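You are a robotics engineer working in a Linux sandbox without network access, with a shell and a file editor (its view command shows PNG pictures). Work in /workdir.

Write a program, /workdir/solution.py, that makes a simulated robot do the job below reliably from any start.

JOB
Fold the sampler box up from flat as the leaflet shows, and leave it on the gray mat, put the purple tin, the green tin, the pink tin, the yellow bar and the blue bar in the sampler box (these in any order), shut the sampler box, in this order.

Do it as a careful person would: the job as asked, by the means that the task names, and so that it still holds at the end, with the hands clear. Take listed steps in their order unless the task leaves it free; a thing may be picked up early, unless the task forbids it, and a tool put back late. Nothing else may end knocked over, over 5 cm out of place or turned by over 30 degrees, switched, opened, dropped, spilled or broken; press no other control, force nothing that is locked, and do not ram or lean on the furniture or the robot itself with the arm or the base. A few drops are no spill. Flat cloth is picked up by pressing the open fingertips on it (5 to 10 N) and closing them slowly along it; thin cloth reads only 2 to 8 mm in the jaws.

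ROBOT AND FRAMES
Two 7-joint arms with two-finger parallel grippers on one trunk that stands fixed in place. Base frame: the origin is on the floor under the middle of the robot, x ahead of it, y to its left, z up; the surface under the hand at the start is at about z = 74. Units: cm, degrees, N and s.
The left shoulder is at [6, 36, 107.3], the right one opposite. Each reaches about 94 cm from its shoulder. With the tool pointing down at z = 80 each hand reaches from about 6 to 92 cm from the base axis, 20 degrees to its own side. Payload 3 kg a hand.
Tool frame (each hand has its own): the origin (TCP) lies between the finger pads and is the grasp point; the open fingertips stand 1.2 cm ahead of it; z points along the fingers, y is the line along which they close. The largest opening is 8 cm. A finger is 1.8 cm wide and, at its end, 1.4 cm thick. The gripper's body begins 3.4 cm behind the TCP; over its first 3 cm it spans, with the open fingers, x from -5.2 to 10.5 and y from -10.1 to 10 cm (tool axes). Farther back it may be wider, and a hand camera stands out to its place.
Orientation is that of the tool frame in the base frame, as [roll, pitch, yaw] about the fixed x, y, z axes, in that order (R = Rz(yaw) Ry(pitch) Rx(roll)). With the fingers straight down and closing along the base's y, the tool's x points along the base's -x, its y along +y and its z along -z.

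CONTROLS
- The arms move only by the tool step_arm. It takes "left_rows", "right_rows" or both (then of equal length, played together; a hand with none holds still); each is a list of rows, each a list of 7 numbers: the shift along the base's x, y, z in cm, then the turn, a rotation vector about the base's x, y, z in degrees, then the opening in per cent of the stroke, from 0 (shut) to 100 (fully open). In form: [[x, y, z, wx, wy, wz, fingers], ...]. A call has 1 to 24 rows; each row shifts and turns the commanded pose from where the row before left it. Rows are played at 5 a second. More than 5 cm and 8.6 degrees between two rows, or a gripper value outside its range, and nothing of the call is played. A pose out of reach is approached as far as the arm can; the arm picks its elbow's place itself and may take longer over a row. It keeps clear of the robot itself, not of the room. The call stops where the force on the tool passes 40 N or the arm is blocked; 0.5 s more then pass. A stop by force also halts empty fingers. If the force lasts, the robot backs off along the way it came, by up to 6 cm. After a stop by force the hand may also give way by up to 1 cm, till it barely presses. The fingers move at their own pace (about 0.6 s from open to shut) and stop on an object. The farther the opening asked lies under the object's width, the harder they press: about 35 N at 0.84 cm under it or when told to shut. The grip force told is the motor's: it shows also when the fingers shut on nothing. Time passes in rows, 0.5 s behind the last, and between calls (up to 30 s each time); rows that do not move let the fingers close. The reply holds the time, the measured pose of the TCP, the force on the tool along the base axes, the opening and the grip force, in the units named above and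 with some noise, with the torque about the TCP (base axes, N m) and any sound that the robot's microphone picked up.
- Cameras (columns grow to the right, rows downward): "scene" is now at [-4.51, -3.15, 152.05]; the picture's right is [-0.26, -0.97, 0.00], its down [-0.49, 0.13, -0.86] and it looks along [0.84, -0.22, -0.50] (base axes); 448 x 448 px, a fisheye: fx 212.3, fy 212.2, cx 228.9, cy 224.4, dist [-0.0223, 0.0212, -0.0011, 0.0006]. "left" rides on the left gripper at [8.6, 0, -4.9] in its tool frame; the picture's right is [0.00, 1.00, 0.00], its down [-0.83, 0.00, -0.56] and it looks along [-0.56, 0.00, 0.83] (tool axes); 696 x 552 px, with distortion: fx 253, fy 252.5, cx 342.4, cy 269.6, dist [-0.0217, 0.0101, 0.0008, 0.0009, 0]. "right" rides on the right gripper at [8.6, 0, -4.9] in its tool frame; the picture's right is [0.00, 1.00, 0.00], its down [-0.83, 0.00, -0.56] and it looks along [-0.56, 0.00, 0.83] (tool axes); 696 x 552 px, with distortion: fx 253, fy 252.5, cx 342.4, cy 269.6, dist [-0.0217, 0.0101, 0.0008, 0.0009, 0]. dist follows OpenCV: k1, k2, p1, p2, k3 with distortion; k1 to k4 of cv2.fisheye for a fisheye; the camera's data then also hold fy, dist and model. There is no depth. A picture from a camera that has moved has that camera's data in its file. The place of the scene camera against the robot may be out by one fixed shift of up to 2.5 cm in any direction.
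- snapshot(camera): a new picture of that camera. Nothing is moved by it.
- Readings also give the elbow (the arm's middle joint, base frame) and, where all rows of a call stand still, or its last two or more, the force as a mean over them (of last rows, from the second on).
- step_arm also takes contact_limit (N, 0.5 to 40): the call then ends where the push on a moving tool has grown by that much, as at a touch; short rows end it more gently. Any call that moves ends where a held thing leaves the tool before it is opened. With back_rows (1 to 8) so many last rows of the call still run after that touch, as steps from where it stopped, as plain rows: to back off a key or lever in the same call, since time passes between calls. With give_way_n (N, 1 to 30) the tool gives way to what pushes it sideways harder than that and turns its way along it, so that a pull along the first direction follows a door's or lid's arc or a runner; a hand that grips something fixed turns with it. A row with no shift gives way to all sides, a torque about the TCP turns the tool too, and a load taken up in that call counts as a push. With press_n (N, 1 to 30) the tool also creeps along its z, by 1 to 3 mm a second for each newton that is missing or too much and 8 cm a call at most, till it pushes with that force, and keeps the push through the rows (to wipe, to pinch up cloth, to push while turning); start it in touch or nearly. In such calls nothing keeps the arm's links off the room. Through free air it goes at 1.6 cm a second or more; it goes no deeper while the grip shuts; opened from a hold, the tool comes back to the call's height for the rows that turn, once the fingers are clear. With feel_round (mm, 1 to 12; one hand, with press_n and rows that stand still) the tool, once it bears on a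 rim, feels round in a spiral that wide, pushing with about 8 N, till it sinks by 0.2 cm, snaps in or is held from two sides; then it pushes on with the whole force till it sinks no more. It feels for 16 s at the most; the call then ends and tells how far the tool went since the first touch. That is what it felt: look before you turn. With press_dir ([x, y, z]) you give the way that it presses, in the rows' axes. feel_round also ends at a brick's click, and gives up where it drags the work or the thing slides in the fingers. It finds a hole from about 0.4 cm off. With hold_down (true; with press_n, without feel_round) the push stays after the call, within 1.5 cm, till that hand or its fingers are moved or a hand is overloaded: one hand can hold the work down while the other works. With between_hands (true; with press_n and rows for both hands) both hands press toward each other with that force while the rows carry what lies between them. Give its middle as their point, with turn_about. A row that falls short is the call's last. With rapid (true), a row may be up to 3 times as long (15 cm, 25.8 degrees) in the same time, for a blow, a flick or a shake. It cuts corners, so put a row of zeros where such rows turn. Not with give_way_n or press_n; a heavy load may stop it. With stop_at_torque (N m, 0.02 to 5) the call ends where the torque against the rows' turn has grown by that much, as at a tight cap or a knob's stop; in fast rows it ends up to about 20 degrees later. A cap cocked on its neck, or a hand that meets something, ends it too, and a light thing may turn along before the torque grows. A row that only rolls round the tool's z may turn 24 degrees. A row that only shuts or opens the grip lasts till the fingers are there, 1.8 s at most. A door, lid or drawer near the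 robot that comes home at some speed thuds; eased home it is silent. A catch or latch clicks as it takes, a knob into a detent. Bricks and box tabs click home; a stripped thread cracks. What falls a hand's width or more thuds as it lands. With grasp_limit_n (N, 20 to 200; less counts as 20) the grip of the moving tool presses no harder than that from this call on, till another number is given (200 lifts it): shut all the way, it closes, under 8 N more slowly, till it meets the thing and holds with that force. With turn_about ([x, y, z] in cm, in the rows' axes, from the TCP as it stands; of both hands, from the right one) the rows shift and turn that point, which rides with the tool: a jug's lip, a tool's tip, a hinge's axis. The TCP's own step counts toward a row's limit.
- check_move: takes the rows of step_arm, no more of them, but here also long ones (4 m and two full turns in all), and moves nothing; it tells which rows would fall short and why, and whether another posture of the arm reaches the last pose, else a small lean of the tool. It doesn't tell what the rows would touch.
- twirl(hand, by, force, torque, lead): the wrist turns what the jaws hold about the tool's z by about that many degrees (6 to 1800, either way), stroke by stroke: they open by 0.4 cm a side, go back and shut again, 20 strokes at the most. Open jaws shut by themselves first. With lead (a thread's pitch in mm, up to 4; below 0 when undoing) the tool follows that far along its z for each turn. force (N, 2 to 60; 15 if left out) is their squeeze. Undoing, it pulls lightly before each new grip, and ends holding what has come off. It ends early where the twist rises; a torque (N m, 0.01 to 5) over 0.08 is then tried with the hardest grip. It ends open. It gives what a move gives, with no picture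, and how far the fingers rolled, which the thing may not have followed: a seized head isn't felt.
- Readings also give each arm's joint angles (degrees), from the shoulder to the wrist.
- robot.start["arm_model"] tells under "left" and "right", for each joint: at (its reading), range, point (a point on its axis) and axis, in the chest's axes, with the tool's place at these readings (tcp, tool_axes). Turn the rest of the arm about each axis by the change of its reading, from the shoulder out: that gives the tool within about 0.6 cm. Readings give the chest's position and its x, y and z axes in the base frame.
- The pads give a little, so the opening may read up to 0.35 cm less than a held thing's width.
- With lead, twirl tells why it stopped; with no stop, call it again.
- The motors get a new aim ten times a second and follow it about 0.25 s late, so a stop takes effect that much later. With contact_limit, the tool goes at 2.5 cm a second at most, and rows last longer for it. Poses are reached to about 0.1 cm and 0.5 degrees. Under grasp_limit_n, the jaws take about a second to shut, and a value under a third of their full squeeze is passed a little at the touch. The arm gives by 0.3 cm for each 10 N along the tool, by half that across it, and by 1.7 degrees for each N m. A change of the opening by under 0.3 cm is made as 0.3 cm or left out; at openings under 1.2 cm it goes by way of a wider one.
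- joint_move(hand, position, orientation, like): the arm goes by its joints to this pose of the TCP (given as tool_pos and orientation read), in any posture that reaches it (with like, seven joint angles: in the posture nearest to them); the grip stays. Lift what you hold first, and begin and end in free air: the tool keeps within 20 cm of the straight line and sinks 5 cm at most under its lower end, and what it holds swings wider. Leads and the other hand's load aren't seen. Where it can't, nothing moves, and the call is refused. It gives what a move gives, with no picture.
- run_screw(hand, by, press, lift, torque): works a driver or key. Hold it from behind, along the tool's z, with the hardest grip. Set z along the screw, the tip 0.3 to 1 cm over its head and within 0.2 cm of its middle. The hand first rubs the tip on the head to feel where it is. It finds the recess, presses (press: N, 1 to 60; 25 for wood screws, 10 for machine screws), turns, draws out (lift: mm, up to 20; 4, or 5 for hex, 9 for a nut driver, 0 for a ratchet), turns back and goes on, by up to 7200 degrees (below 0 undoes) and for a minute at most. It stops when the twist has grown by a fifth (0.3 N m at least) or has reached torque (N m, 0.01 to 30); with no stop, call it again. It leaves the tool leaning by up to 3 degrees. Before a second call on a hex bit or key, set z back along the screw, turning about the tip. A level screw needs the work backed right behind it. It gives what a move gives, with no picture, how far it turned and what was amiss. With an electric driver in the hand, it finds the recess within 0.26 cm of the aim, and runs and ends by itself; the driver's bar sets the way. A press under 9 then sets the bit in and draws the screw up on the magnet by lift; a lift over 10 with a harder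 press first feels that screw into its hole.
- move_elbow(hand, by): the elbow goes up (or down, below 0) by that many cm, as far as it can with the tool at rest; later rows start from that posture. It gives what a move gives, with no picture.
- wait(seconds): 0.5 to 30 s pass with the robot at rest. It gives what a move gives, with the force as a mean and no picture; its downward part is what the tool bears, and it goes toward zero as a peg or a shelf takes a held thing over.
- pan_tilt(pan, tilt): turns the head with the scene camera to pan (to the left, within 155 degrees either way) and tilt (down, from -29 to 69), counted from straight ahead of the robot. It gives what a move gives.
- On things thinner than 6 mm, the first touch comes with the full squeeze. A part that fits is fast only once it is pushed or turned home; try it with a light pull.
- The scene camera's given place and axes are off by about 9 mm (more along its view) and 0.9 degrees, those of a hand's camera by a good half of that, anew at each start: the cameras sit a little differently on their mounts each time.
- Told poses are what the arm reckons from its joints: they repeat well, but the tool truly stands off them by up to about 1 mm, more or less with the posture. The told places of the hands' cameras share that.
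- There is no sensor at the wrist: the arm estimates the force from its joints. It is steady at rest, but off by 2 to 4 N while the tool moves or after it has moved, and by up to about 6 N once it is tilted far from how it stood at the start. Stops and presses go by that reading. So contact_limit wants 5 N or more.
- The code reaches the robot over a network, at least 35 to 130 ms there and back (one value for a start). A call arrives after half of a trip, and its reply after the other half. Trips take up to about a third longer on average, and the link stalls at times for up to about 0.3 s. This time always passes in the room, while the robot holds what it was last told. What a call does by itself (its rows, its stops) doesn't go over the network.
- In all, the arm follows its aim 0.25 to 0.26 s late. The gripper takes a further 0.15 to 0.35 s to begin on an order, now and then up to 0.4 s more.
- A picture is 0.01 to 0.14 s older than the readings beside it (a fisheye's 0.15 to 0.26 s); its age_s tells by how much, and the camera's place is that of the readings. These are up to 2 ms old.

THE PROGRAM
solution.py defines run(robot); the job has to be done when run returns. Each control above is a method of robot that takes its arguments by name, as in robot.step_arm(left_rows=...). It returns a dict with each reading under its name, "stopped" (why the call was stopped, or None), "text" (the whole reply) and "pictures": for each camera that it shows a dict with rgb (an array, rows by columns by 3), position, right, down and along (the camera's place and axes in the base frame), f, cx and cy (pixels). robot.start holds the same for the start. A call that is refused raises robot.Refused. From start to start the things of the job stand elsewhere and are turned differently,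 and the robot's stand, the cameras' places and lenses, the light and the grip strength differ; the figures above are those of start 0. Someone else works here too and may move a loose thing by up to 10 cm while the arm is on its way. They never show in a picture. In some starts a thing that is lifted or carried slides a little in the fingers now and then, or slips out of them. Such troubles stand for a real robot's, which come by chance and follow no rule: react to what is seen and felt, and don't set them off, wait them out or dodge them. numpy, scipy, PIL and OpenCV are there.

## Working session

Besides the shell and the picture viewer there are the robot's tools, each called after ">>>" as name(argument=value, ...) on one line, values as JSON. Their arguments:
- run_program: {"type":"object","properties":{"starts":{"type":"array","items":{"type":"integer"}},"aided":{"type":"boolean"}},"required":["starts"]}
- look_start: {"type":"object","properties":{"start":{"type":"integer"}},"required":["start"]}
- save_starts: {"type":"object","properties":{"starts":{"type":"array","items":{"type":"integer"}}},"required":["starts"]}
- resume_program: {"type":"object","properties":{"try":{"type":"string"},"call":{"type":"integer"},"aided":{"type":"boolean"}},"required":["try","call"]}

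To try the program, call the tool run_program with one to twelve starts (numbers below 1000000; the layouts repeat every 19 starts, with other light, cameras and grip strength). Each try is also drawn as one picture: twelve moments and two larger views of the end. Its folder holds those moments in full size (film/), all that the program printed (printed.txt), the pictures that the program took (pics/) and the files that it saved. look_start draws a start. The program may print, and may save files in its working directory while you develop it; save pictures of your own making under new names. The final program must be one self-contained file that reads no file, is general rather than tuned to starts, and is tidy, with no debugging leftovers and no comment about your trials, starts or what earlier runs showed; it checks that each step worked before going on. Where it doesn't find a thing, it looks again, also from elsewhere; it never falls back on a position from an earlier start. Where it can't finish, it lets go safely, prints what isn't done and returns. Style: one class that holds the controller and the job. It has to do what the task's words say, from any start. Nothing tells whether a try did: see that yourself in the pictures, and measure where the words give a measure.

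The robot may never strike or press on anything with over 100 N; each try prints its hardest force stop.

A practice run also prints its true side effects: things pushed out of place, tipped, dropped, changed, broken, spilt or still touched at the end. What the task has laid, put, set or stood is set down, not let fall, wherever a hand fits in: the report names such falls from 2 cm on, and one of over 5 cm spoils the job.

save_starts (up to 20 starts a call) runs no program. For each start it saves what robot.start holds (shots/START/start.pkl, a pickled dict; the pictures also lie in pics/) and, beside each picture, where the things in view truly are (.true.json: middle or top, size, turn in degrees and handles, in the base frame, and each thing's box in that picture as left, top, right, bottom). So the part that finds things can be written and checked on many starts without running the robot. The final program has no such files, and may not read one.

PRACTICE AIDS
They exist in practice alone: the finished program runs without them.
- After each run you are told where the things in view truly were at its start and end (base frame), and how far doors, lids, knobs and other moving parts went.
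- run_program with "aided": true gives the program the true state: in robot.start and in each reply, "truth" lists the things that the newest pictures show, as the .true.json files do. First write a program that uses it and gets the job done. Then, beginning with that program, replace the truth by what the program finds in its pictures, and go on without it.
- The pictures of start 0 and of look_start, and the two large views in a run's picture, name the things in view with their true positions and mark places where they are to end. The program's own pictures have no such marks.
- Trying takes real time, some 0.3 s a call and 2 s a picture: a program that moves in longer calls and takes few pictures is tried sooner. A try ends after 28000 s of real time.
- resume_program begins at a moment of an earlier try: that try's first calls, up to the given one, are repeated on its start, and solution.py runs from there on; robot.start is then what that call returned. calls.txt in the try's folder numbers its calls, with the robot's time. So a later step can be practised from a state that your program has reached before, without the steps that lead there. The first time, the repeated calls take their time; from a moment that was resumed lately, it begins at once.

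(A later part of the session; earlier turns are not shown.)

View /workdir/runs/082_start208/film.png

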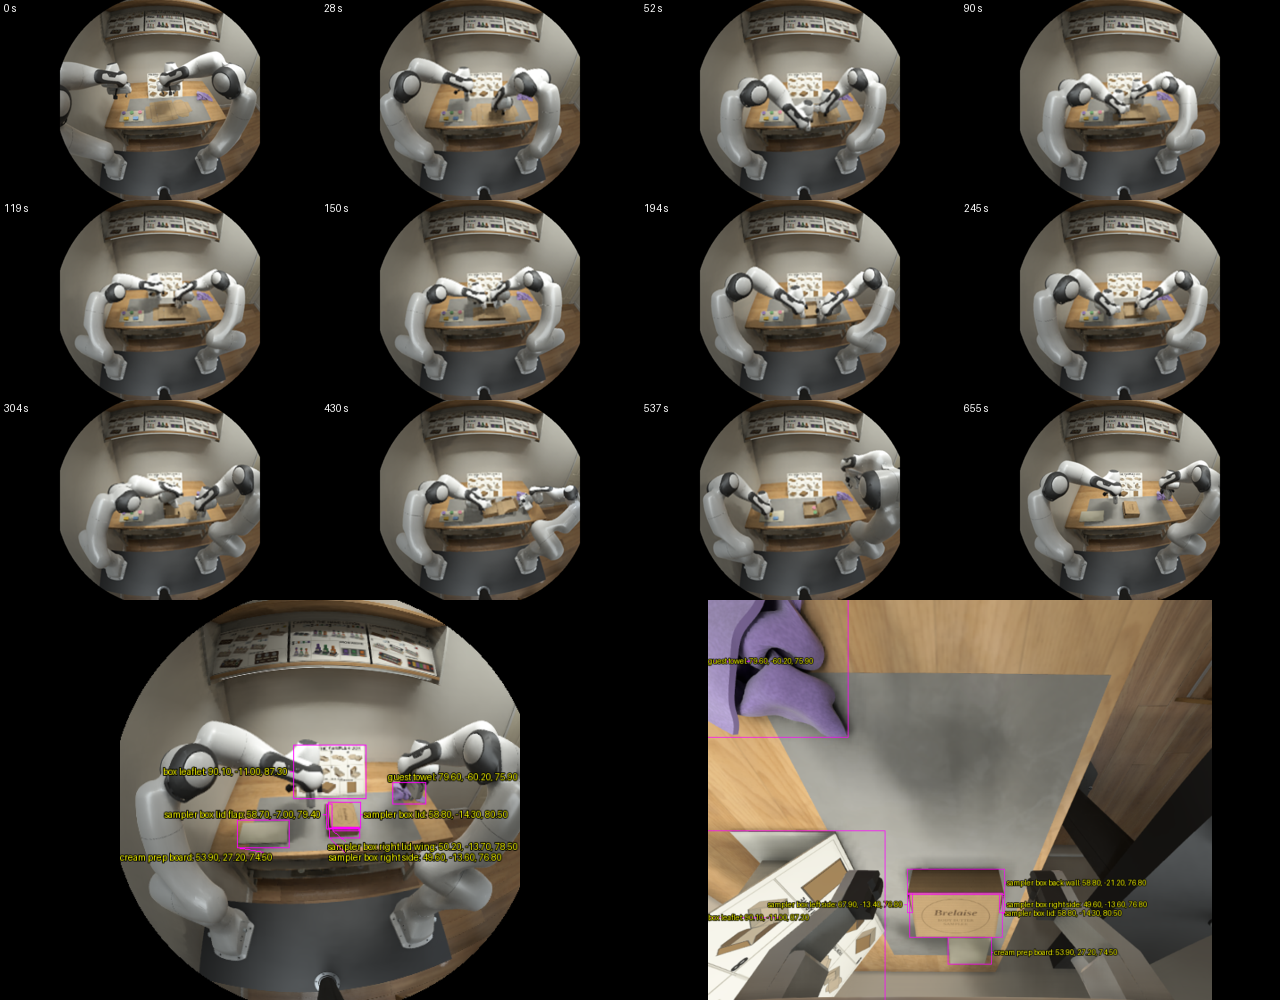

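```bash
cd /workdir && grep -n "def " src/*.py | head -150
```

```text
src/a_head.py:43:def sin(degrees):
src/a_head.py:47:def cos(degrees):
src/a_head.py:51:def wrap(degrees, about=0.0):
src/a_head.py:55:def turn(axis, degrees=1.0):
src/b_motion.py:2:    def __init__(self, robot):
src/b_motion.py:14:    def origin(self):
src/b_motion.py:18:    def axes(self):
src/b_motion.py:23:    def pose(self, hand):
src/b_motion.py:27:    def local(self, place):
src/b_motion.py:31:    def tips(self, hand):
src/b_motion.py:35:    def at(self, point, facing, lean=0.0, edge=None, **more):
src/b_motion.py:47:    def by(self, x, y, z, **more):
src/b_motion.py:51:    def poses(self, hand, path):
src/b_motion.py:53:        def split(matrix):
src/b_motion.py:70:    def row(self, hand, place, turned, gap):
src/b_motion.py:76:    def play(self, rows, options):
src/b_motion.py:80:    def try_move(self, left=None, right=None, onward=False, **options):
src/b_motion.py:104:    def move(self, left=None, right=None, **options):
src/b_motion.py:108:    def go(self, hand, path, **options):
src/b_motion.py:111:    def swing(self, stop, wrist=-62.0):
src/b_motion.py:119:    def wait(self, seconds):
src/b_motion.py:122:    def press(self, hand, force):
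src/b_motion.py:131:    def brace(self, hand, way):
src/b_motion.py:136:    def rise(self, height, *hands):
src/b_motion.py:140:    def lift_elbows(self):
src/c_vision.py:3:    def view(self, hand):
src/c_vision.py:12:    def camera(self, view, state=None):
src/c_vision.py:18:    def project(self, view, points, state=None):
src/c_vision.py:30:    def shown(self, view, points):
src/c_vision.py:49:    def on_mat(self, points, margin=0.0):
src/c_vision.py:53:    def sample(image, pixels):
src/c_vision.py:57:    def frames(state):
src/c_vision.py:66:    def first_hit(frames, eye, points):
src/c_vision.py:76:    def edges(self, view, state):
src/c_vision.py:104:    def edge_pixels(self, view, edges, state):
src/c_vision.py:108:    def match(self, view, state, reach):
src/c_vision.py:123:    def fit(self, views, state, play, reaches=(1.2, 0.8, 0.5, 0.3, 0.2, 0.2)):
src/c_vision.py:144:    def score(self, views, state):
src/c_vision.py:149:    def agrees(self, views, state):
src/c_vision.py:154:    def table_warmth(self, view):
src/c_vision.py:157:    def find_mat(self, views):
src/c_vision.py:167:    def silhouette(self, view, state):
src/c_vision.py:176:    def find_box(self, views):
src/c_vision.py:194:    def mat_gray(self, view):
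src/c_vision.py:202:    def patches(self, view, name, height):
src/c_vision.py:231:    def fit_item(self, name, patches, play, lie, sway):
src/c_vision.py:238:        def placed(pose):
src/c_vision.py:242:        def misfit(pose):
src/c_vision.py:257:    def shine(self, view, item):
src/c_vision.py:262:    def spot(self, views, name, height, play):
src/c_vision.py:267:        def fits(colour, lies, play, sway):
src/c_vision.py:272:        def best(found):
src/c_vision.py:290:    def in_field(self, place):
src/c_vision.py:295:    def look(self, *hands, **expected):
src/c_vision.py:305:    def survey(self, middle):
src/c_vision.py:311:    def calibrate(self):
src/c_vision.py:327:    def review(self, options=({},), x=0):
src/c_vision.py:332:        def best(views, state):
src/d_steps.py:3:    def slide_box(self, x, y):
src/d_steps.py:8:        def error():
src/d_steps.py:31:    def pin(self, hand, y, **other):
src/d_steps.py:38:    def lift_edge(self, hand, name, hinge, out, width, facing, first, arc):
src/d_steps.py:44:        def at(reach, z, **more):
src/d_steps.py:47:        def start(z):
src/d_steps.py:68:    def fold(self, hand, name, hinge, out, width, facing, end, hold, lean=0):
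src/d_steps.py:72:        def at(angle, **more):
src/d_steps.py:87:    def fold_side(self, side):
src/d_steps.py:96:    def fold_ear(self, side, end):
src/d_steps.py:100:        def clamp(x, z, **more):
src/d_steps.py:103:        def at(x, y, z=3.15, **more):
src/d_steps.py:106:        def sweep(angle, z=3.15, **more):
src/d_steps.py:121:    def front_edge(self, y, z, lean, toward, gap=0.7, **more):
src/d_steps.py:125:    def front_pads(self, inner, outer, z, lean=0, **more):
src/d_steps.py:130:    def hold_lid(self):
src/d_steps.py:134:    def roll_front(self):
src/d_steps.py:141:    def crease_front(self):
src/d_steps.py:164:    def catch_front(self):
src/d_steps.py:177:    def latch_front(self):
src/d_steps.py:207:    def fold_lid_part(self, side, end, hold):
src/d_steps.py:209:        def holder(z, y=14.8, **more):
src/d_steps.py:221:    def under_lid(self, back, reach=2.5, **more):
src/d_steps.py:228:    def raise_back(self):
src/d_steps.py:230:        def roll(tilt, z=1.45, **more):
src/d_steps.py:248:    def shut_lid(self):
src/d_steps.py:252:        def hold(y, z, **more):
src/d_steps.py:255:        def on_lid(angle, reach, **more):
src/d_steps.py:260:        def astride(angle, flap, gap=3.5, above=0.0, **more):
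src/d_steps.py:267:        def behind(y, z, **more):
src/e_items.py:3:    def find_item(self, name):
src/e_items.py:19:    def clearance(place, *obstacles):
src/e_items.py:23:    def grip(self, name, item, others):
src/e_items.py:39:    def outlook(self, item, wanted):
src/e_items.py:41:        def cost(facing):
src/e_items.py:47:    def sight(self, name):
src/e_items.py:64:    def holds(self):
src/e_items.py:67:    def take(self, name, item, others, facing, width, gap):
src/e_items.py:88:    def stroke(self, start, facing, shift, **options):
src/e_items.py:96:    def tip_over(self, item):
src/e_items.py:103:    def make_room(self, name, item, others):
src/e_items.py:105:        def worth(shift):
src/e_items.py:112:    def set_down(self, path):
src/e_items.py:120:    def put_aside(self):
src/e_items.py:126:    def put_in(self, name, look):
src/e_items.py:144:    def pack(self, name):
src/e_items.py:160:    def astray(self, *names):
src/f_job.py:3:    def retreat(self):
src/f_job.py:20:    def safely(self, action):
src/f_job.py:29:    def check(self, question):
src/f_job.py:36:    def attempt(self, step, action, done, tries=6):
src/f_job.py:46:    def bent(self, hinge):
src/f_job.py:52:    def posed(self, hinges, *options):
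src/f_job.py:57:    def latched(self):
src/f_job.py:65:    def fold_up(self):
src/f_job.py:79:    def stow(self, name):
src/f_job.py:81:        def done():
src/f_job.py:90:    def work(self):
src/f_job.py:102:    def do_job(self):
src/f_job.py:110:    def let_go(self):
src/f_job.py:122:def run(robot):
src/model.py:1:def blank_panels():
src/model.py:3:    def mirrored(half):
src/model.py:30:def outline_marks():
src/model.py:44:def panel_chart():
```

```bash
cd /workdir && cat src/d_steps.py
```

```text
    # ------------------------------------------------------------------ folding

    def slide_box(self, x, y):
        """Drags the box under the right hand's fingertips to a place, its lid to the right, unless it is there.

        The box turns with the fingers only while it slides, so a turn is made along a small loop.
        """
        def error():
            return np.array([x, y, MAT_Z]) - self.origin, wrap(180 - self.state['yaw'])

        shift, twist = error()
        if np.linalg.norm(shift) < 2.2 and abs(twist) < 6:
            return
        grip = 17 if self.state['near side'] > 20 else 11.5
        self.move(left=[self.at((0, -15 - max(shift[1], 0), 20), -90, gap=8)], right=[self.at((0, grip, 10), 0, gap=8)])
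        self.look()
        for _ in range(5):
            shift, twist = error()
            if np.linalg.norm(shift) < 0.8 and abs(twist) < 2.5:
                break
            self.go('right', [dict(by=UP, step=0.5), self.at((0, grip, 1.3), 0, step=2), self.at((0, grip, 0.45), 0, step=0.4)])
            (place, turned), loop = self.pose('right'), min(abs(twist) / 6, 1.5)
            way = self.origin + shift + turn(UP, twist) @ (place - self.origin) - place
            path = [dict(place=place + way * part + loop * np.array([cos(360 * part) - 1, sin(360 * part), 0]),
                         turned=turn(UP, 1.25 * twist * part) @ turned, step=1.2) for part in np.arange(1, 11) / 10]
            self.try_move(right=[dict(rows=2)] + path, press_n=8, press_dir=[0, 0, -1])
            self.state = self.find_box([self.view('left')])
            self.look('left')
        self.rise(10, 'right')

    def pin(self, hand, y, **other):
        """Holds the blank down with open fingertips."""
        self.move(**{hand: [self.at((0, y, 10), 0, gap=8)]}, **other)
        self.look()
        self.go(hand, [self.at((0, y, 1.4), 0, step=2.5), self.at((0, y, 0.55), 0, step=0.5)])
        self.press(hand, 23)

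    def lift_edge(self, hand, name, hinge, out, width, facing, first, arc):
        """Raises a flat panel by its cut edge with the back of a finger, and follows `arc` under it.

        Unless the edge stands up already, the hand feels for the card's height, and a short first stroke sets the
        crease, so that the finger then gets under it.
        """
        def at(reach, z, **more):
            return self.at(hinge + out * reach + UP * (z + floor), facing, edge=-out, gap=0, **more)

        def start(z):
            return [at(width + 0.6, z, step=0.25), at(width + 0.1, z, step=0.25), at(width - 0.6, z, step=0.35)]

        floor, flat = 0.0, self.state[name] < 25
        self.go(hand, [at(width - 2.4, 8)])
        self.look(hand)
        if flat:
            self.go(hand, [at(width - 2.4, 2, step=2), at(width - 2.4, 0.7, step=0.7)])
            self.go(hand, [at(width - 2.4, -0.1, step=0.2), dict(rows=1)])
            floor = self.tips(hand)[2] - CARD
            self.go(hand, [at(width - 2.4, 0.8), at(width + 0.7, 0.8), at(width + 0.7, 0.55)], onward=True)
            self.note('floor %.3f' % floor)
            stroke = [at(width * cos(a) - 0.6, 0.1 + width * sin(a), step=0.33 if a < 15 else 0.5)
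                      for a in np.arange(10, first + 1, 9.5)]
            self.go(hand, start(0.1) + stroke + [at(width + 0.7, width * sin(first), step=0.9), at(width + 0.7, 0.55, step=1)])
            self.note('one')
        else:
            self.go(hand, [at(width + 0.7, 8), at(width + 0.7, 2, step=2), at(width + 0.7, 0.55, step=0.7)])
        self.go(hand, start(0.16 if flat and first < 40 else 0.35) + [at(reach, z, step=0.55) for reach, z in arc], contact_limit=16)
        self.note('two')

    def fold(self, hand, name, hinge, out, width, facing, end, hold, lean=0):
        """Raises a flat panel and bends it on to the angle `end`, from which it springs back."""
        hinge, out = np.array([*hinge, 0.0]), np.array([*out, 0.0])

        def at(angle, **more):
            radius = width - 1.1
            point = (hinge + out * (radius * cos(angle) + 0.15 * sin(angle))
                     + UP * (HINGE_Z + radius * sin(angle) - 0.15 * cos(angle)))
            return self.at(point, facing, lean * np.clip((angle - 84) / 50, 0, 1), edge=-out, **more)

        self.brace('left' if hand == 'right' else 'right', out)
        self.lift_edge(hand, name, hinge, out, width, facing, 29,
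                       [(width * cos(a) - 0.5, width * sin(a) - 0.45) for a in (20, 32, 44, 56, 68)])
        self.go(hand, [at(a) for a in np.linspace(84, end - 12, 6)] + [at(end, step=0.25)])
        self.note('end')
        if hold:
            self.wait(hold)
        self.go(hand, [at(a) for a in np.linspace(end - 18, 55, 6)] + [dict(by=UP * 6)])

    def fold_side(self, side):
        """The hand whose shoulder is farther off folds the near side, the other one the far side."""
        hand, holder, end = ('left', 'right', -1) if side > 0 else ('right', 'left', 1)
        if holder == 'right':
            self.swing(self.at((0, 11.9, 12), 0), 20.0)
        self.pin(holder, -11.9 * end, **{hand: [self.at((13.4 * side, 5.9 * end, 10), 90 * end, gap=0)]})
        self.fold(hand, 'near side' if side > 0 else 'far side', (SIDE_X * side, 5.9 * end), (side, 0), WALL, 90 * end, 146, 4)
        self.rise(10)

    def fold_ear(self, side, end):
        """One hand clamps the side while the other sweeps its ear in and squeezes it against the side."""
        hand, holder = ('right', 'left') if end > 0 else ('left', 'right')

        def clamp(x, z, **more):
            return self.at((side * x, -5 * end, z), -90 * end, -20 * end, **more)

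        def at(x, y, z=3.15, **more):
            return self.at((side * x, end * y, z), 90 * end, 12 * end, **more)

        def sweep(angle, z=3.15, **more):
            return at(SIDE_X - 3.9 * sin(angle) + 3.2, EAR_Y + 3.9 * cos(angle), z, **more)

        self.swing(sweep(-38, 12) if hand == 'right' else clamp(9.7, 12))
        self.move(**{holder: [clamp(9.7, 9, gap=4)], hand: [sweep(-38, 9, gap=5)]})
        self.look()
        self.go(holder, [clamp(9.7, 8), clamp(9.7, 3, step=1.7)])
        self.go(holder, [clamp(9.5, 3, gap=0, rows=5), clamp(9.3, 3, rows=2)], grasp_limit_n=20)
        self.look(hand)
        self.go(hand, [sweep(-38, 8), sweep(-38, step=1.7)] + [sweep(a) for a in range(-20, 121, 14)])
        self.go(hand, [at(SIDE_X - 0.2, 3.9, rows=2), at(SIDE_X - 0.21, 3.9, gap=0.65, ramp=True, rows=6), dict(rows=5)])
        self.note('pinch')
        self.go(hand, [at(SIDE_X - 0.2, 3.9, gap=5, ramp=True, rows=4), *map(sweep, (120, 100, 80, 65)), sweep(65, 9, step=2)])
        self.go(holder, [dict(gap=3, rows=4), dict(by=UP * 6, step=2)])

    def front_edge(self, y, z, lean, toward, gap=0.7, **more):
        """The left fingers' edge toward the lid (1) or away from it (-1), at a place counted from the front wall's hinge."""
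        return self.at((ROLL_X, y - WALL_Y, z), 0, -lean, edge=toward * TO_LID, gap=gap, **more)

    def front_pads(self, inner, outer, z, lean=0, **more):
        """The left pads at two places counted from the front wall's hinge; the lean turns them about the outer one."""
        half = (inner - outer) / 2
        return self.at((ROLL_X, outer + half * cos(lean) - WALL_Y, z + half * sin(lean)), 0, -lean, gap=2 * half, ramp=True, **more)

    def hold_lid(self):
        self.go('right', [self.at((0, 16, 1.3), 90, 15, step=2), self.at((0, 16, 0.7), 90, 15, step=0.4)])
        self.press('right', 15)

    def roll_front(self):
        if self.state['top'] < 35:
            self.crease_front()
        else:
            self.catch_front()
        self.latch_front()

    def crease_front(self):
        """Raises the front wall while the right hand keeps the sides upright, creases its top and gets astride of it."""
        edge, pads, knee = self.front_edge, self.front_pads, WALL + WALL_TOP / 2
        self.swing(self.at((0, 6.8, 12), 90, 12))
        self.move(left=[self.at((ROLL_X, -18, 10), 0, gap=0)], right=[self.at((0, 6.8, 10), 90, 12, gap=0)])
        self.look()
        self.go('right', [self.at((0, 6.8, 2.4), 90, 12, step=2), self.at((0, 6.8, 1.5), 90, 12, step=0.4)])
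        self.press('right', 20)
        self.lift_edge('left', 'front', np.array([ROLL_X, -WALL_Y - knee, 0]), -TO_LID, INNER + WALL_TOP / 2, 0, 48,
                       [(10.55 * cos(a) - knee, 10.55 * sin(a) - 0.85) for a in (15, 30, 45, 60)])
        self.look('left', front=42, top=17, inner=19)
        self.go('left', [edge(-2.5, 9.05, 10, 1, step=0.7), edge(0.5, 9.25, 22, 1, step=0.7), edge(2.6, 8.95, 35, 1, step=0.7)])
        self.note('up')
        self.go('left', [edge(0.6, 6.7, 35, -1, step=0.25), edge(0.8, 5.8, 35, -1, step=0.25)])
        self.note('on')
        self.go('right', [dict(by=UP * 1.5, step=0.5), self.at((0, 16, 5), 90, 15, gap=8, step=2)])
        self.go('left', [edge(0.85, 5.2, 35, -1, step=0.2), edge(0.85, 4.6, 35, -1, step=0.2)], onward=True)
        self.note('creased')
        self.hold_lid()
        self.go('left', [edge(0.9, 6.2, 35, -1, step=0.3), pads(3.6, 2.9, 6.4, step=0.5), pads(3.9, -3.7, 6.3, rows=6)], onward=True)
        self.note('astride')
        self.go('left', [pads(3.9, -3.5, 5.0, step=0.4), pads(3.8, -2.4, 3.9, step=0.4)], onward=True, contact_limit=22)

    def catch_front(self):
        """Gets astride of a front wall that has sprung back: one finger sets it upright, the other comes down on the inner wall."""
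        pads = self.front_pads
        self.move(left=[pads(1.5, -6.5, 10, 35)], right=[self.at((0, 16, 10), 90, 15, gap=8)])
        self.look()
        self.hold_lid()
        arc = [pads(7.85 - r * cos(a), -0.15 - r * cos(a), r * sin(a), 35, step=0.6)
               for a, r in ((33, 4.5), (50, 4.4), (65, 4.3), (78, 4.3), (88, 4.3))]
        self.go('left', [pads(1.5, -6.5, 5, 35, step=2), pads(2.5, -5.5, 2.5, 35, step=1)] + arc)
        self.note('caught')
        self.go('left', [pads(4.6, -0.3, 4.3, 35, rows=4), pads(3.7, -0.3, 3.9, rows=12), pads(3.3, -0.3, 2.9, step=0.4)], contact_limit=22)
        self.note('over')

    def latch_front(self):
        """Rolls the inner wall down over the ears, pinches its tabs over their slots, pushes them home and seats it with the palm.

        The wall's top has to rise while the tabs scrape along the floor, so the palm stays off it till they are home.
        """
        pads = self.front_pads
        self.go('left', [pads(*stop, step=0.4) for stop in ((3.3, -1.1, 2.9), (2.8, -0.5, 1.9), (2.5, -0.3, 1.2))],
                onward=True, contact_limit=22, grasp_limit_n=200)
        self.note('in')
        self.go('right', [dict(by=UP * 3, step=0.6)], onward=True)
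        self.clicked = False
        for z in (1.4, 1.6, 1.8, 1.4, 1.6):
            self.go('left', [pads(2.5, -0.3, z, step=0.3), pads(1.1, -0.15, z, rows=5), dict(rows=2)], onward=True, grasp_limit_n=200)
            self.go('left', [dict(gap=0, rows=6)], onward=True, grasp_limit_n=20)
            self.note('pads')
            if self.now['left_finger_gap'] < 0.6:
                break
            for _ in range(12):
                if self.clicked or self.now['left_finger_gap'] > 0.95 or self.now['left_contact_force'][2] > 30:
                    break
                self.go('left', [dict(by=-UP * 0.2, rows=2)], onward=True)
            self.note('down')
            self.go('left', [pads(0.6, 0, z - 0.3, step=0.4), pads(1.6, -0.9, z - 0.3, rows=5)], onward=True)
            if self.clicked:
                self.go('left', [pads(1.6, -0.9, 0.9, step=0.3)], onward=True)
                self.press('left', 27)
                self.note('seat')
                return self.rise(10)
        raise RuntimeError('the front wall did not click home')

    def fold_lid_part(self, side, end, hold):
        """Folds a wing of the lid, or with side 0 its flap, while the left hand holds the lid down."""
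        def holder(z, y=14.8, **more):
            return self.at((-1.7 * side or -2, y + (side == 0), z + 0.5), 90, -35, **more)

        edge_y = WALL_Y + WALL + LID
        hinge, out, facing = ((WING_X * side, 23.6), (side, 0), 90) if side else ((5.5, edge_y), (0, 1), 0)
        self.move(left=[holder(9, 6, gap=8)], right=[dict(rows=2), self.at((*np.add(hinge, 3.4 * np.array(out)), 9), facing, gap=0)])
        self.look('right')
        self.go('left', [holder(7.5, 12), holder(1.4, step=2.5), holder(0.55, step=0.5)])
        self.press('left', 23)
        self.fold('right', ('flap', 'near wing', 'far wing')[side], hinge, out, FLAP, facing, end, hold, lean=0 if side else 30)
        self.move(left=[holder(7.5, 12, step=2.5), holder(11, 0)], right=[dict(by=UP * 3)])

    def under_lid(self, back, reach=2.5, **more):
        """The right fingertips under the lid's far edge, with the back wall and the lid in line at that angle."""
        far = (WALL + LID + 0.1) * np.array([cos(back), sin(back)]) + 0.15 * np.array([sin(back), -cos(back)])
        way = max(back, 45)
        y, z = far + [WALL_Y, HINGE_Z] - reach * np.array([cos(way), sin(way)]) + [0.64, -0.64]
        return self.at((0, y, z), 90, 45, **more)

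    def raise_back(self):
        """Tilts the box by its front wall to get a finger under the lid, and raises the back wall with it."""
        def roll(tilt, z=1.45, **more):
            return self.at((0, -7.3 + 0.4 * (cos(tilt) - 1) - z * sin(tilt), 0.4 * sin(tilt) + z * cos(tilt)), 0, -tilt, **more)

        self.move(left=[roll(0, 10, gap=4)], right=[self.at((0, 31, 10), 90, 20, gap=2)])
        self.look()
        self.move(left=[roll(0, 8), roll(0, step=2)], right=[self.at((0, 32, 9), 90, 45), self.at((0, 32, 5), 90, 45)])
        self.go('left', [dict(gap=0, rows=7)], grasp_limit_n=25)
        self.go('left', [roll(tilt) for tilt in (4, 8, 12, 16)])
        self.go('right', [self.under_lid(23, step=1.5)])
        self.go('left', [roll(tilt) for tilt in (12, 8, 4, 0)])
        self.press('left', 15)
        self.go('right', [self.under_lid(a, 2.5 - 0.7 * a / 90) for a in np.linspace(28, 98, 14)])
        self.note('back')
        self.go('right', [self.under_lid(a) for a in np.linspace(90, 34, 7)] + [self.by(0, 4, -1)])
        self.go('left', [dict(gap=4, rows=4), dict(by=UP * 9, step=2)])

    # ------------------------------------------------------------------ shutting

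    def shut_lid(self):
        """The right hand brings the lid over and then backs the box, while the left one tucks the flap in."""
        pivot = np.array([WALL_Y, RIM_Z])

        def hold(y, z, **more):
            return self.at((0, y - 4.5 * cos(20), z - 4 * sin(20)), 0, -20, **more)

        def on_lid(angle, reach, **more):
            lift = CARD / 2 + 0.9 * abs(sin(angle - 45))
            y, z = pivot + reach * np.array([-sin(angle), cos(angle)]) + lift * np.array([cos(angle), sin(angle)])
            return self.at((0, y, z), 90, 45, **more)

        def astride(angle, flap, gap=3.5, above=0.0, **more):
            along, normal = np.array([-sin(angle), cos(angle)]), np.array([cos(angle), sin(angle)])
            jaws, outside = np.array([cos(20), sin(20)]), along * sin(flap) + normal * cos(flap)
            inset = (CARD / 2 * (cos(flap) - 1) - 3.5 * jaws @ outside) / sin(flap)
            y, z = pivot + (LID - inset) * along + CARD / 2 * normal - jaws * gap / 2 + above * np.array([-jaws[1], jaws[0]])
            return self.at((0, y, z), 0, -20, gap=gap, ramp=True, **more)

        def behind(y, z, **more):
            return self.at((0, y + 0.74, z - 0.52), 90, 35, **more)

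        slope = self.state['back'] + 0.73 * self.state['lid']
        if slope < 85:
            self.move(left=[hold(-7.3, 11, gap=8)], right=[self.under_lid(slope - 6, -2, gap=0)])
            self.look()
            slope = self.state['back'] + 0.73 * self.state['lid'] - 3
            self.move(left=[hold(-7.3, 6.8, step=2), hold(-7.3, 5.85, step=0.4)],
                      right=[self.under_lid(slope - 2, -1), self.under_lid(slope + 1, step=1.5)], grasp_limit_n=200)
            self.press('left', 10)
            self.go('right', [self.under_lid(a, 2.0) for a in np.arange(92, slope + 3, -6.5)[::-1]]
                    + [on_lid(a, 12.6) for a in (12, 18, 24, 29)])
            self.note('29')
            self.go('left', [dict(by=UP, step=0.7), hold(-13, 7.5, step=2), hold(-15, 16, gap=3.5)])
        else:
            self.move(left=[hold(-15, 16, gap=3.5)], right=[on_lid(-35, 12.6, gap=0)], grasp_limit_n=200)
            self.look()
            self.go('right', [on_lid(a, 12.6) for a in range(-27, 30, 7)])
        self.go('right', [on_lid(36, 12.6), on_lid(43, 12.3), on_lid(50, 11.8), on_lid(56, 11), on_lid(56, 6, step=1.2)])
        self.look('left', back=90, lid=55)
        self.go('left', [astride(56, 80, above=6), astride(56, 80, above=2), astride(60, 78, step=1)])
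        self.note('taken')
        self.go('right', [self.by(0, 3, 0, step=1.5), behind(10, 7, gap=8), behind(9, 4.8, step=1.5), behind(7.7, 4.8, step=0.5)])
        self.go('left', [astride(64, 88, rows=3), astride(65, 106, rows=4), dict(rows=2)])
        self.go('left', [astride(72, 104, rows=3), astride(77, 101, rows=3)], contact_limit=12)
        self.note('77')
        self.go('left', [astride(79, 100, 8, rows=8)])
        self.go('left', [astride(a, 179 - a, 8, rows=2) for a in (83, 87, 89.5)], contact_limit=12)
        self.note('down')
        self.wait(4)
        self.go('left', [dict(by=UP * 8, step=1)])
        self.go('right', [self.by(0, 2, 0, step=0.5), dict(by=UP * 10)])
```

```bash
cd /workdir && cat src/f_job.py && cat src/a_head.py
```

```text
    # ------------------------------------------------------------------ the job

    def retreat(self):
        """Takes the hands off the box, back the way they point, and lifts them clear. A held item stays held.

        Arms that block each other come free when the higher hand moves outward.
        """
        if self.load and not self.holds():
            self.load, self.lost = None, self.pose('left')[0][:2]
        paths = {}
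        for hand in HANDS:
            gap = 0 if self.load and hand == 'left' else min(self.now[hand + '_finger_gap'] + 1.2, 8)
            back = -self.pose(hand)[1][:, 2] * np.clip(12 - self.tips(hand)[2], 0, 7)
            paths[hand] = [dict(by=UP * 0.2), dict(gap=gap, rows=4), dict(by=back, step=1)]
        if not self.try_move(**paths) and 'other arm' in self.now['text']:
            hand = max(HANDS, key=lambda each: self.tips(each)[2])
            self.try_move(**{hand: [dict(by=np.array([0, 10 * np.sign(SHOULDER[hand][1]), 3]), step=2)]})
        self.rise(14)

    def safely(self, action):
        """What the action gives; where it goes wrong, the hands back off and it gives None."""
        try:
            return action()
        except (RuntimeError, self.robot.Refused) as trouble:
            print(f'{self.step}: {trouble}')
            self.trouble = True
            self.retreat()

    def check(self, question):
        for _ in range(3):
            answer = self.safely(question)
            if answer is not None:
                return answer
        raise RuntimeError('it cannot be checked')

    def attempt(self, step, action, done, tries=6):
        """Does a step and checks it, and tries again where it went wrong."""
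        self.step = step
        for _ in range(tries):
            self.trouble = False
            self.safely(action)
            if self.check(done):
                return
        raise RuntimeError(f'it did not work in {tries} tries')

    def bent(self, hinge):
        """The near side is looked at from outside: from inside it shows against the table, whose wood looks like card."""
        rest = REST[hinge.split()[-1]]
        self.review([{hinge: angle} for angle in np.linspace(0, rest, 5)], 18 if hinge == 'near side' else 0)
        return self.state[hinge] > 0.84 * rest

    def posed(self, hinges, *options):
        """Whether the hinges are best explained by the last of the options."""
        self.review([dict(zip(hinges, option)) for option in options])
        return all(abs(self.state[hinge] - angle) < 18 for hinge, angle in zip(hinges, options[-1]))

    def latched(self):
        """A front wall that has clicked home locks itself, the sides and their front ears upright."""
        self.posed(('front', 'top', 'inner'), *ROLL)
        if self.clicked and self.state['front'] > 78 and self.state['top'] + self.state['inner'] > 155:
            self.locked = 'front', 'top', 'inner', 'near side', 'far side', 'near front ear', 'far front ear'
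            self.state.update(dict.fromkeys(self.locked, 90.0))
        return bool(self.locked)

    def fold_up(self):
        """The box lies near the robot while the hands work beyond it, and farther out while they work on this side."""
        near, out = self.mat[0] - 7, np.clip(58.5, self.mat[0] - 6, self.mat[0] + 3)
        steps = [('near side', near, self.fold_side, 1), ('far side', near, self.fold_side, -1),
                 ('far front ear', near, self.fold_ear, -1, -1), ('far back ear', near, self.fold_ear, -1, 1),
                 ('near front ear', out, self.fold_ear, 1, -1), ('near back ear', out, self.fold_ear, 1, 1),
                 ('front', out, self.roll_front),
                 ('near wing', out, self.fold_lid_part, 1, 170, 2), ('far wing', out, self.fold_lid_part, -1, 170, 2),
                 ('flap', out, self.fold_lid_part, 0, 125, 0)]
        for hinge, x, action, *how in steps:
            self.attempt(f'fold the {hinge}', lambda: (self.slide_box(x, self.mat[1] - 3), action(*how)),
                         lambda: self.latched() if hinge == 'front' else self.bent(hinge))
        self.attempt('raise the back wall', self.raise_back, lambda: self.posed(('back', 'lid'), (0, 0), (15, 0), (36, 0)))

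    def stow(self, name):
        """An item that has slipped from the fingers is taken up again, wherever it has fallen."""
        def done():
            if self.trouble:
                self.fallen.add(name)
                self.review()
            return not self.load and self.lost is None and not self.astray(name)

        self.attempt(f'pack the {name}', lambda: self.pack(name), done, 12)
        self.packed.add(name)

    def work(self):
        self.step = 'find the blank'
        if not any(self.safely(self.calibrate) for _ in range(3)):
            raise RuntimeError('the pictures do not agree on where it is')
        self.fold_up()
        for name in SLOTS:
            self.stow(name)
        self.step = 'check the contents'
        for name in self.check(lambda: self.astray(*SLOTS)):
            self.stow(name)
        self.attempt('shut the lid', self.shut_lid, lambda: self.posed(('back', 'lid', 'flap'), *LID_POSES))

    def do_job(self):
        try:
            self.work()
            print('The box is folded, packed and shut.')
        except (RuntimeError, self.robot.Refused) as trouble:
            print(f'Not done: "{self.step}" and the steps after it ({trouble}).')
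            self.let_go()

    def let_go(self):
        """Puts a held item back where it was taken and clears the hands."""
        try:
            self.retreat()
            if self.load:
                place, turned = self.load['source']
                self.go('left', [dict(place=place + UP * 10, turned=turned), dict(place=place + UP * 3, step=2)])
                self.set_down([dict(place=place, step=0.5)])
        except (RuntimeError, self.robot.Refused) as trouble:
            print(f'The hands are not clear ({trouble}).')


def run(robot):
    BoxPacker(robot).do_job()
"""Folds the sampler box up from flat, packs the tins and bars into it and shuts it.

The box's frame has its origin under the middle of the base, on the mat. Y points to the lid, X to the side that
is turned toward the robot. Lengths are in cm, angles in degrees.
"""
import re
from itertools import combinations_with_replacement, product
from operator import itemgetter

import cv2
import numpy as np
from scipy import ndimage
from scipy.optimize import least_squares
from scipy.spatial.transform import Rotation

HANDS = ('left', 'right')
UP = np.array([0.0, 0.0, 1.0])
TO_LID = np.array([0.0, 1.0, 0.0])

# The hand: fingertips ahead of the TCP, a finger's thickness, the middle of each wrist's range of turn.
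TIP, FINGER = 1.2, 1.4
CAMERA_OUT, STIFFNESS = 8.6, 24.0
SHOULDER, REACH = {'left': (6, 36), 'right': (6, -36)}, 76.0
WRIST_MIDDLE = {'left': 5.0, 'right': 75.0}

# The first six joint angles of the right arm with its elbow outward, which keeps its wrist away from the left one.
ELBOW_OUT = [-28.0, 31.0, 42.0, 142.0, -20.0, 12.0]

# The mat: its height and half its depth and width.
MAT_Z, MAT_HALF = 74.04, np.array([19.5, 44.5])

# The blank: hinges from the middle of the base, and widths of the panels.
CARD, HINGE_Z = 0.25, 0.125
SIDE_X, EAR_Y, WALL_Y, WING_X = 9.13, 7.27, 7.56, 8.72
WALL, WALL_TOP, INNER, LID, FLAP = 5.25, 0.57, 5.4, 14.25, 4.4
RIM_Z = HINGE_Z + WALL

# Where along the front wall the left hand works it, and the angles to which the folds spring back.
ROLL_X = 5.8
REST = {'side': 80, 'ear': 97, 'wing': 95, 'flap': 61}


def sin(degrees):
    return np.sin(np.radians(degrees))


def cos(degrees):
    return np.cos(np.radians(degrees))


def wrap(degrees, about=0.0):
    return (degrees - about + 180.0) % 360.0 - 180.0 + about


def turn(axis, degrees=1.0):
    return Rotation.from_rotvec(np.radians(degrees) * np.asarray(axis, float)).as_matrix()
```

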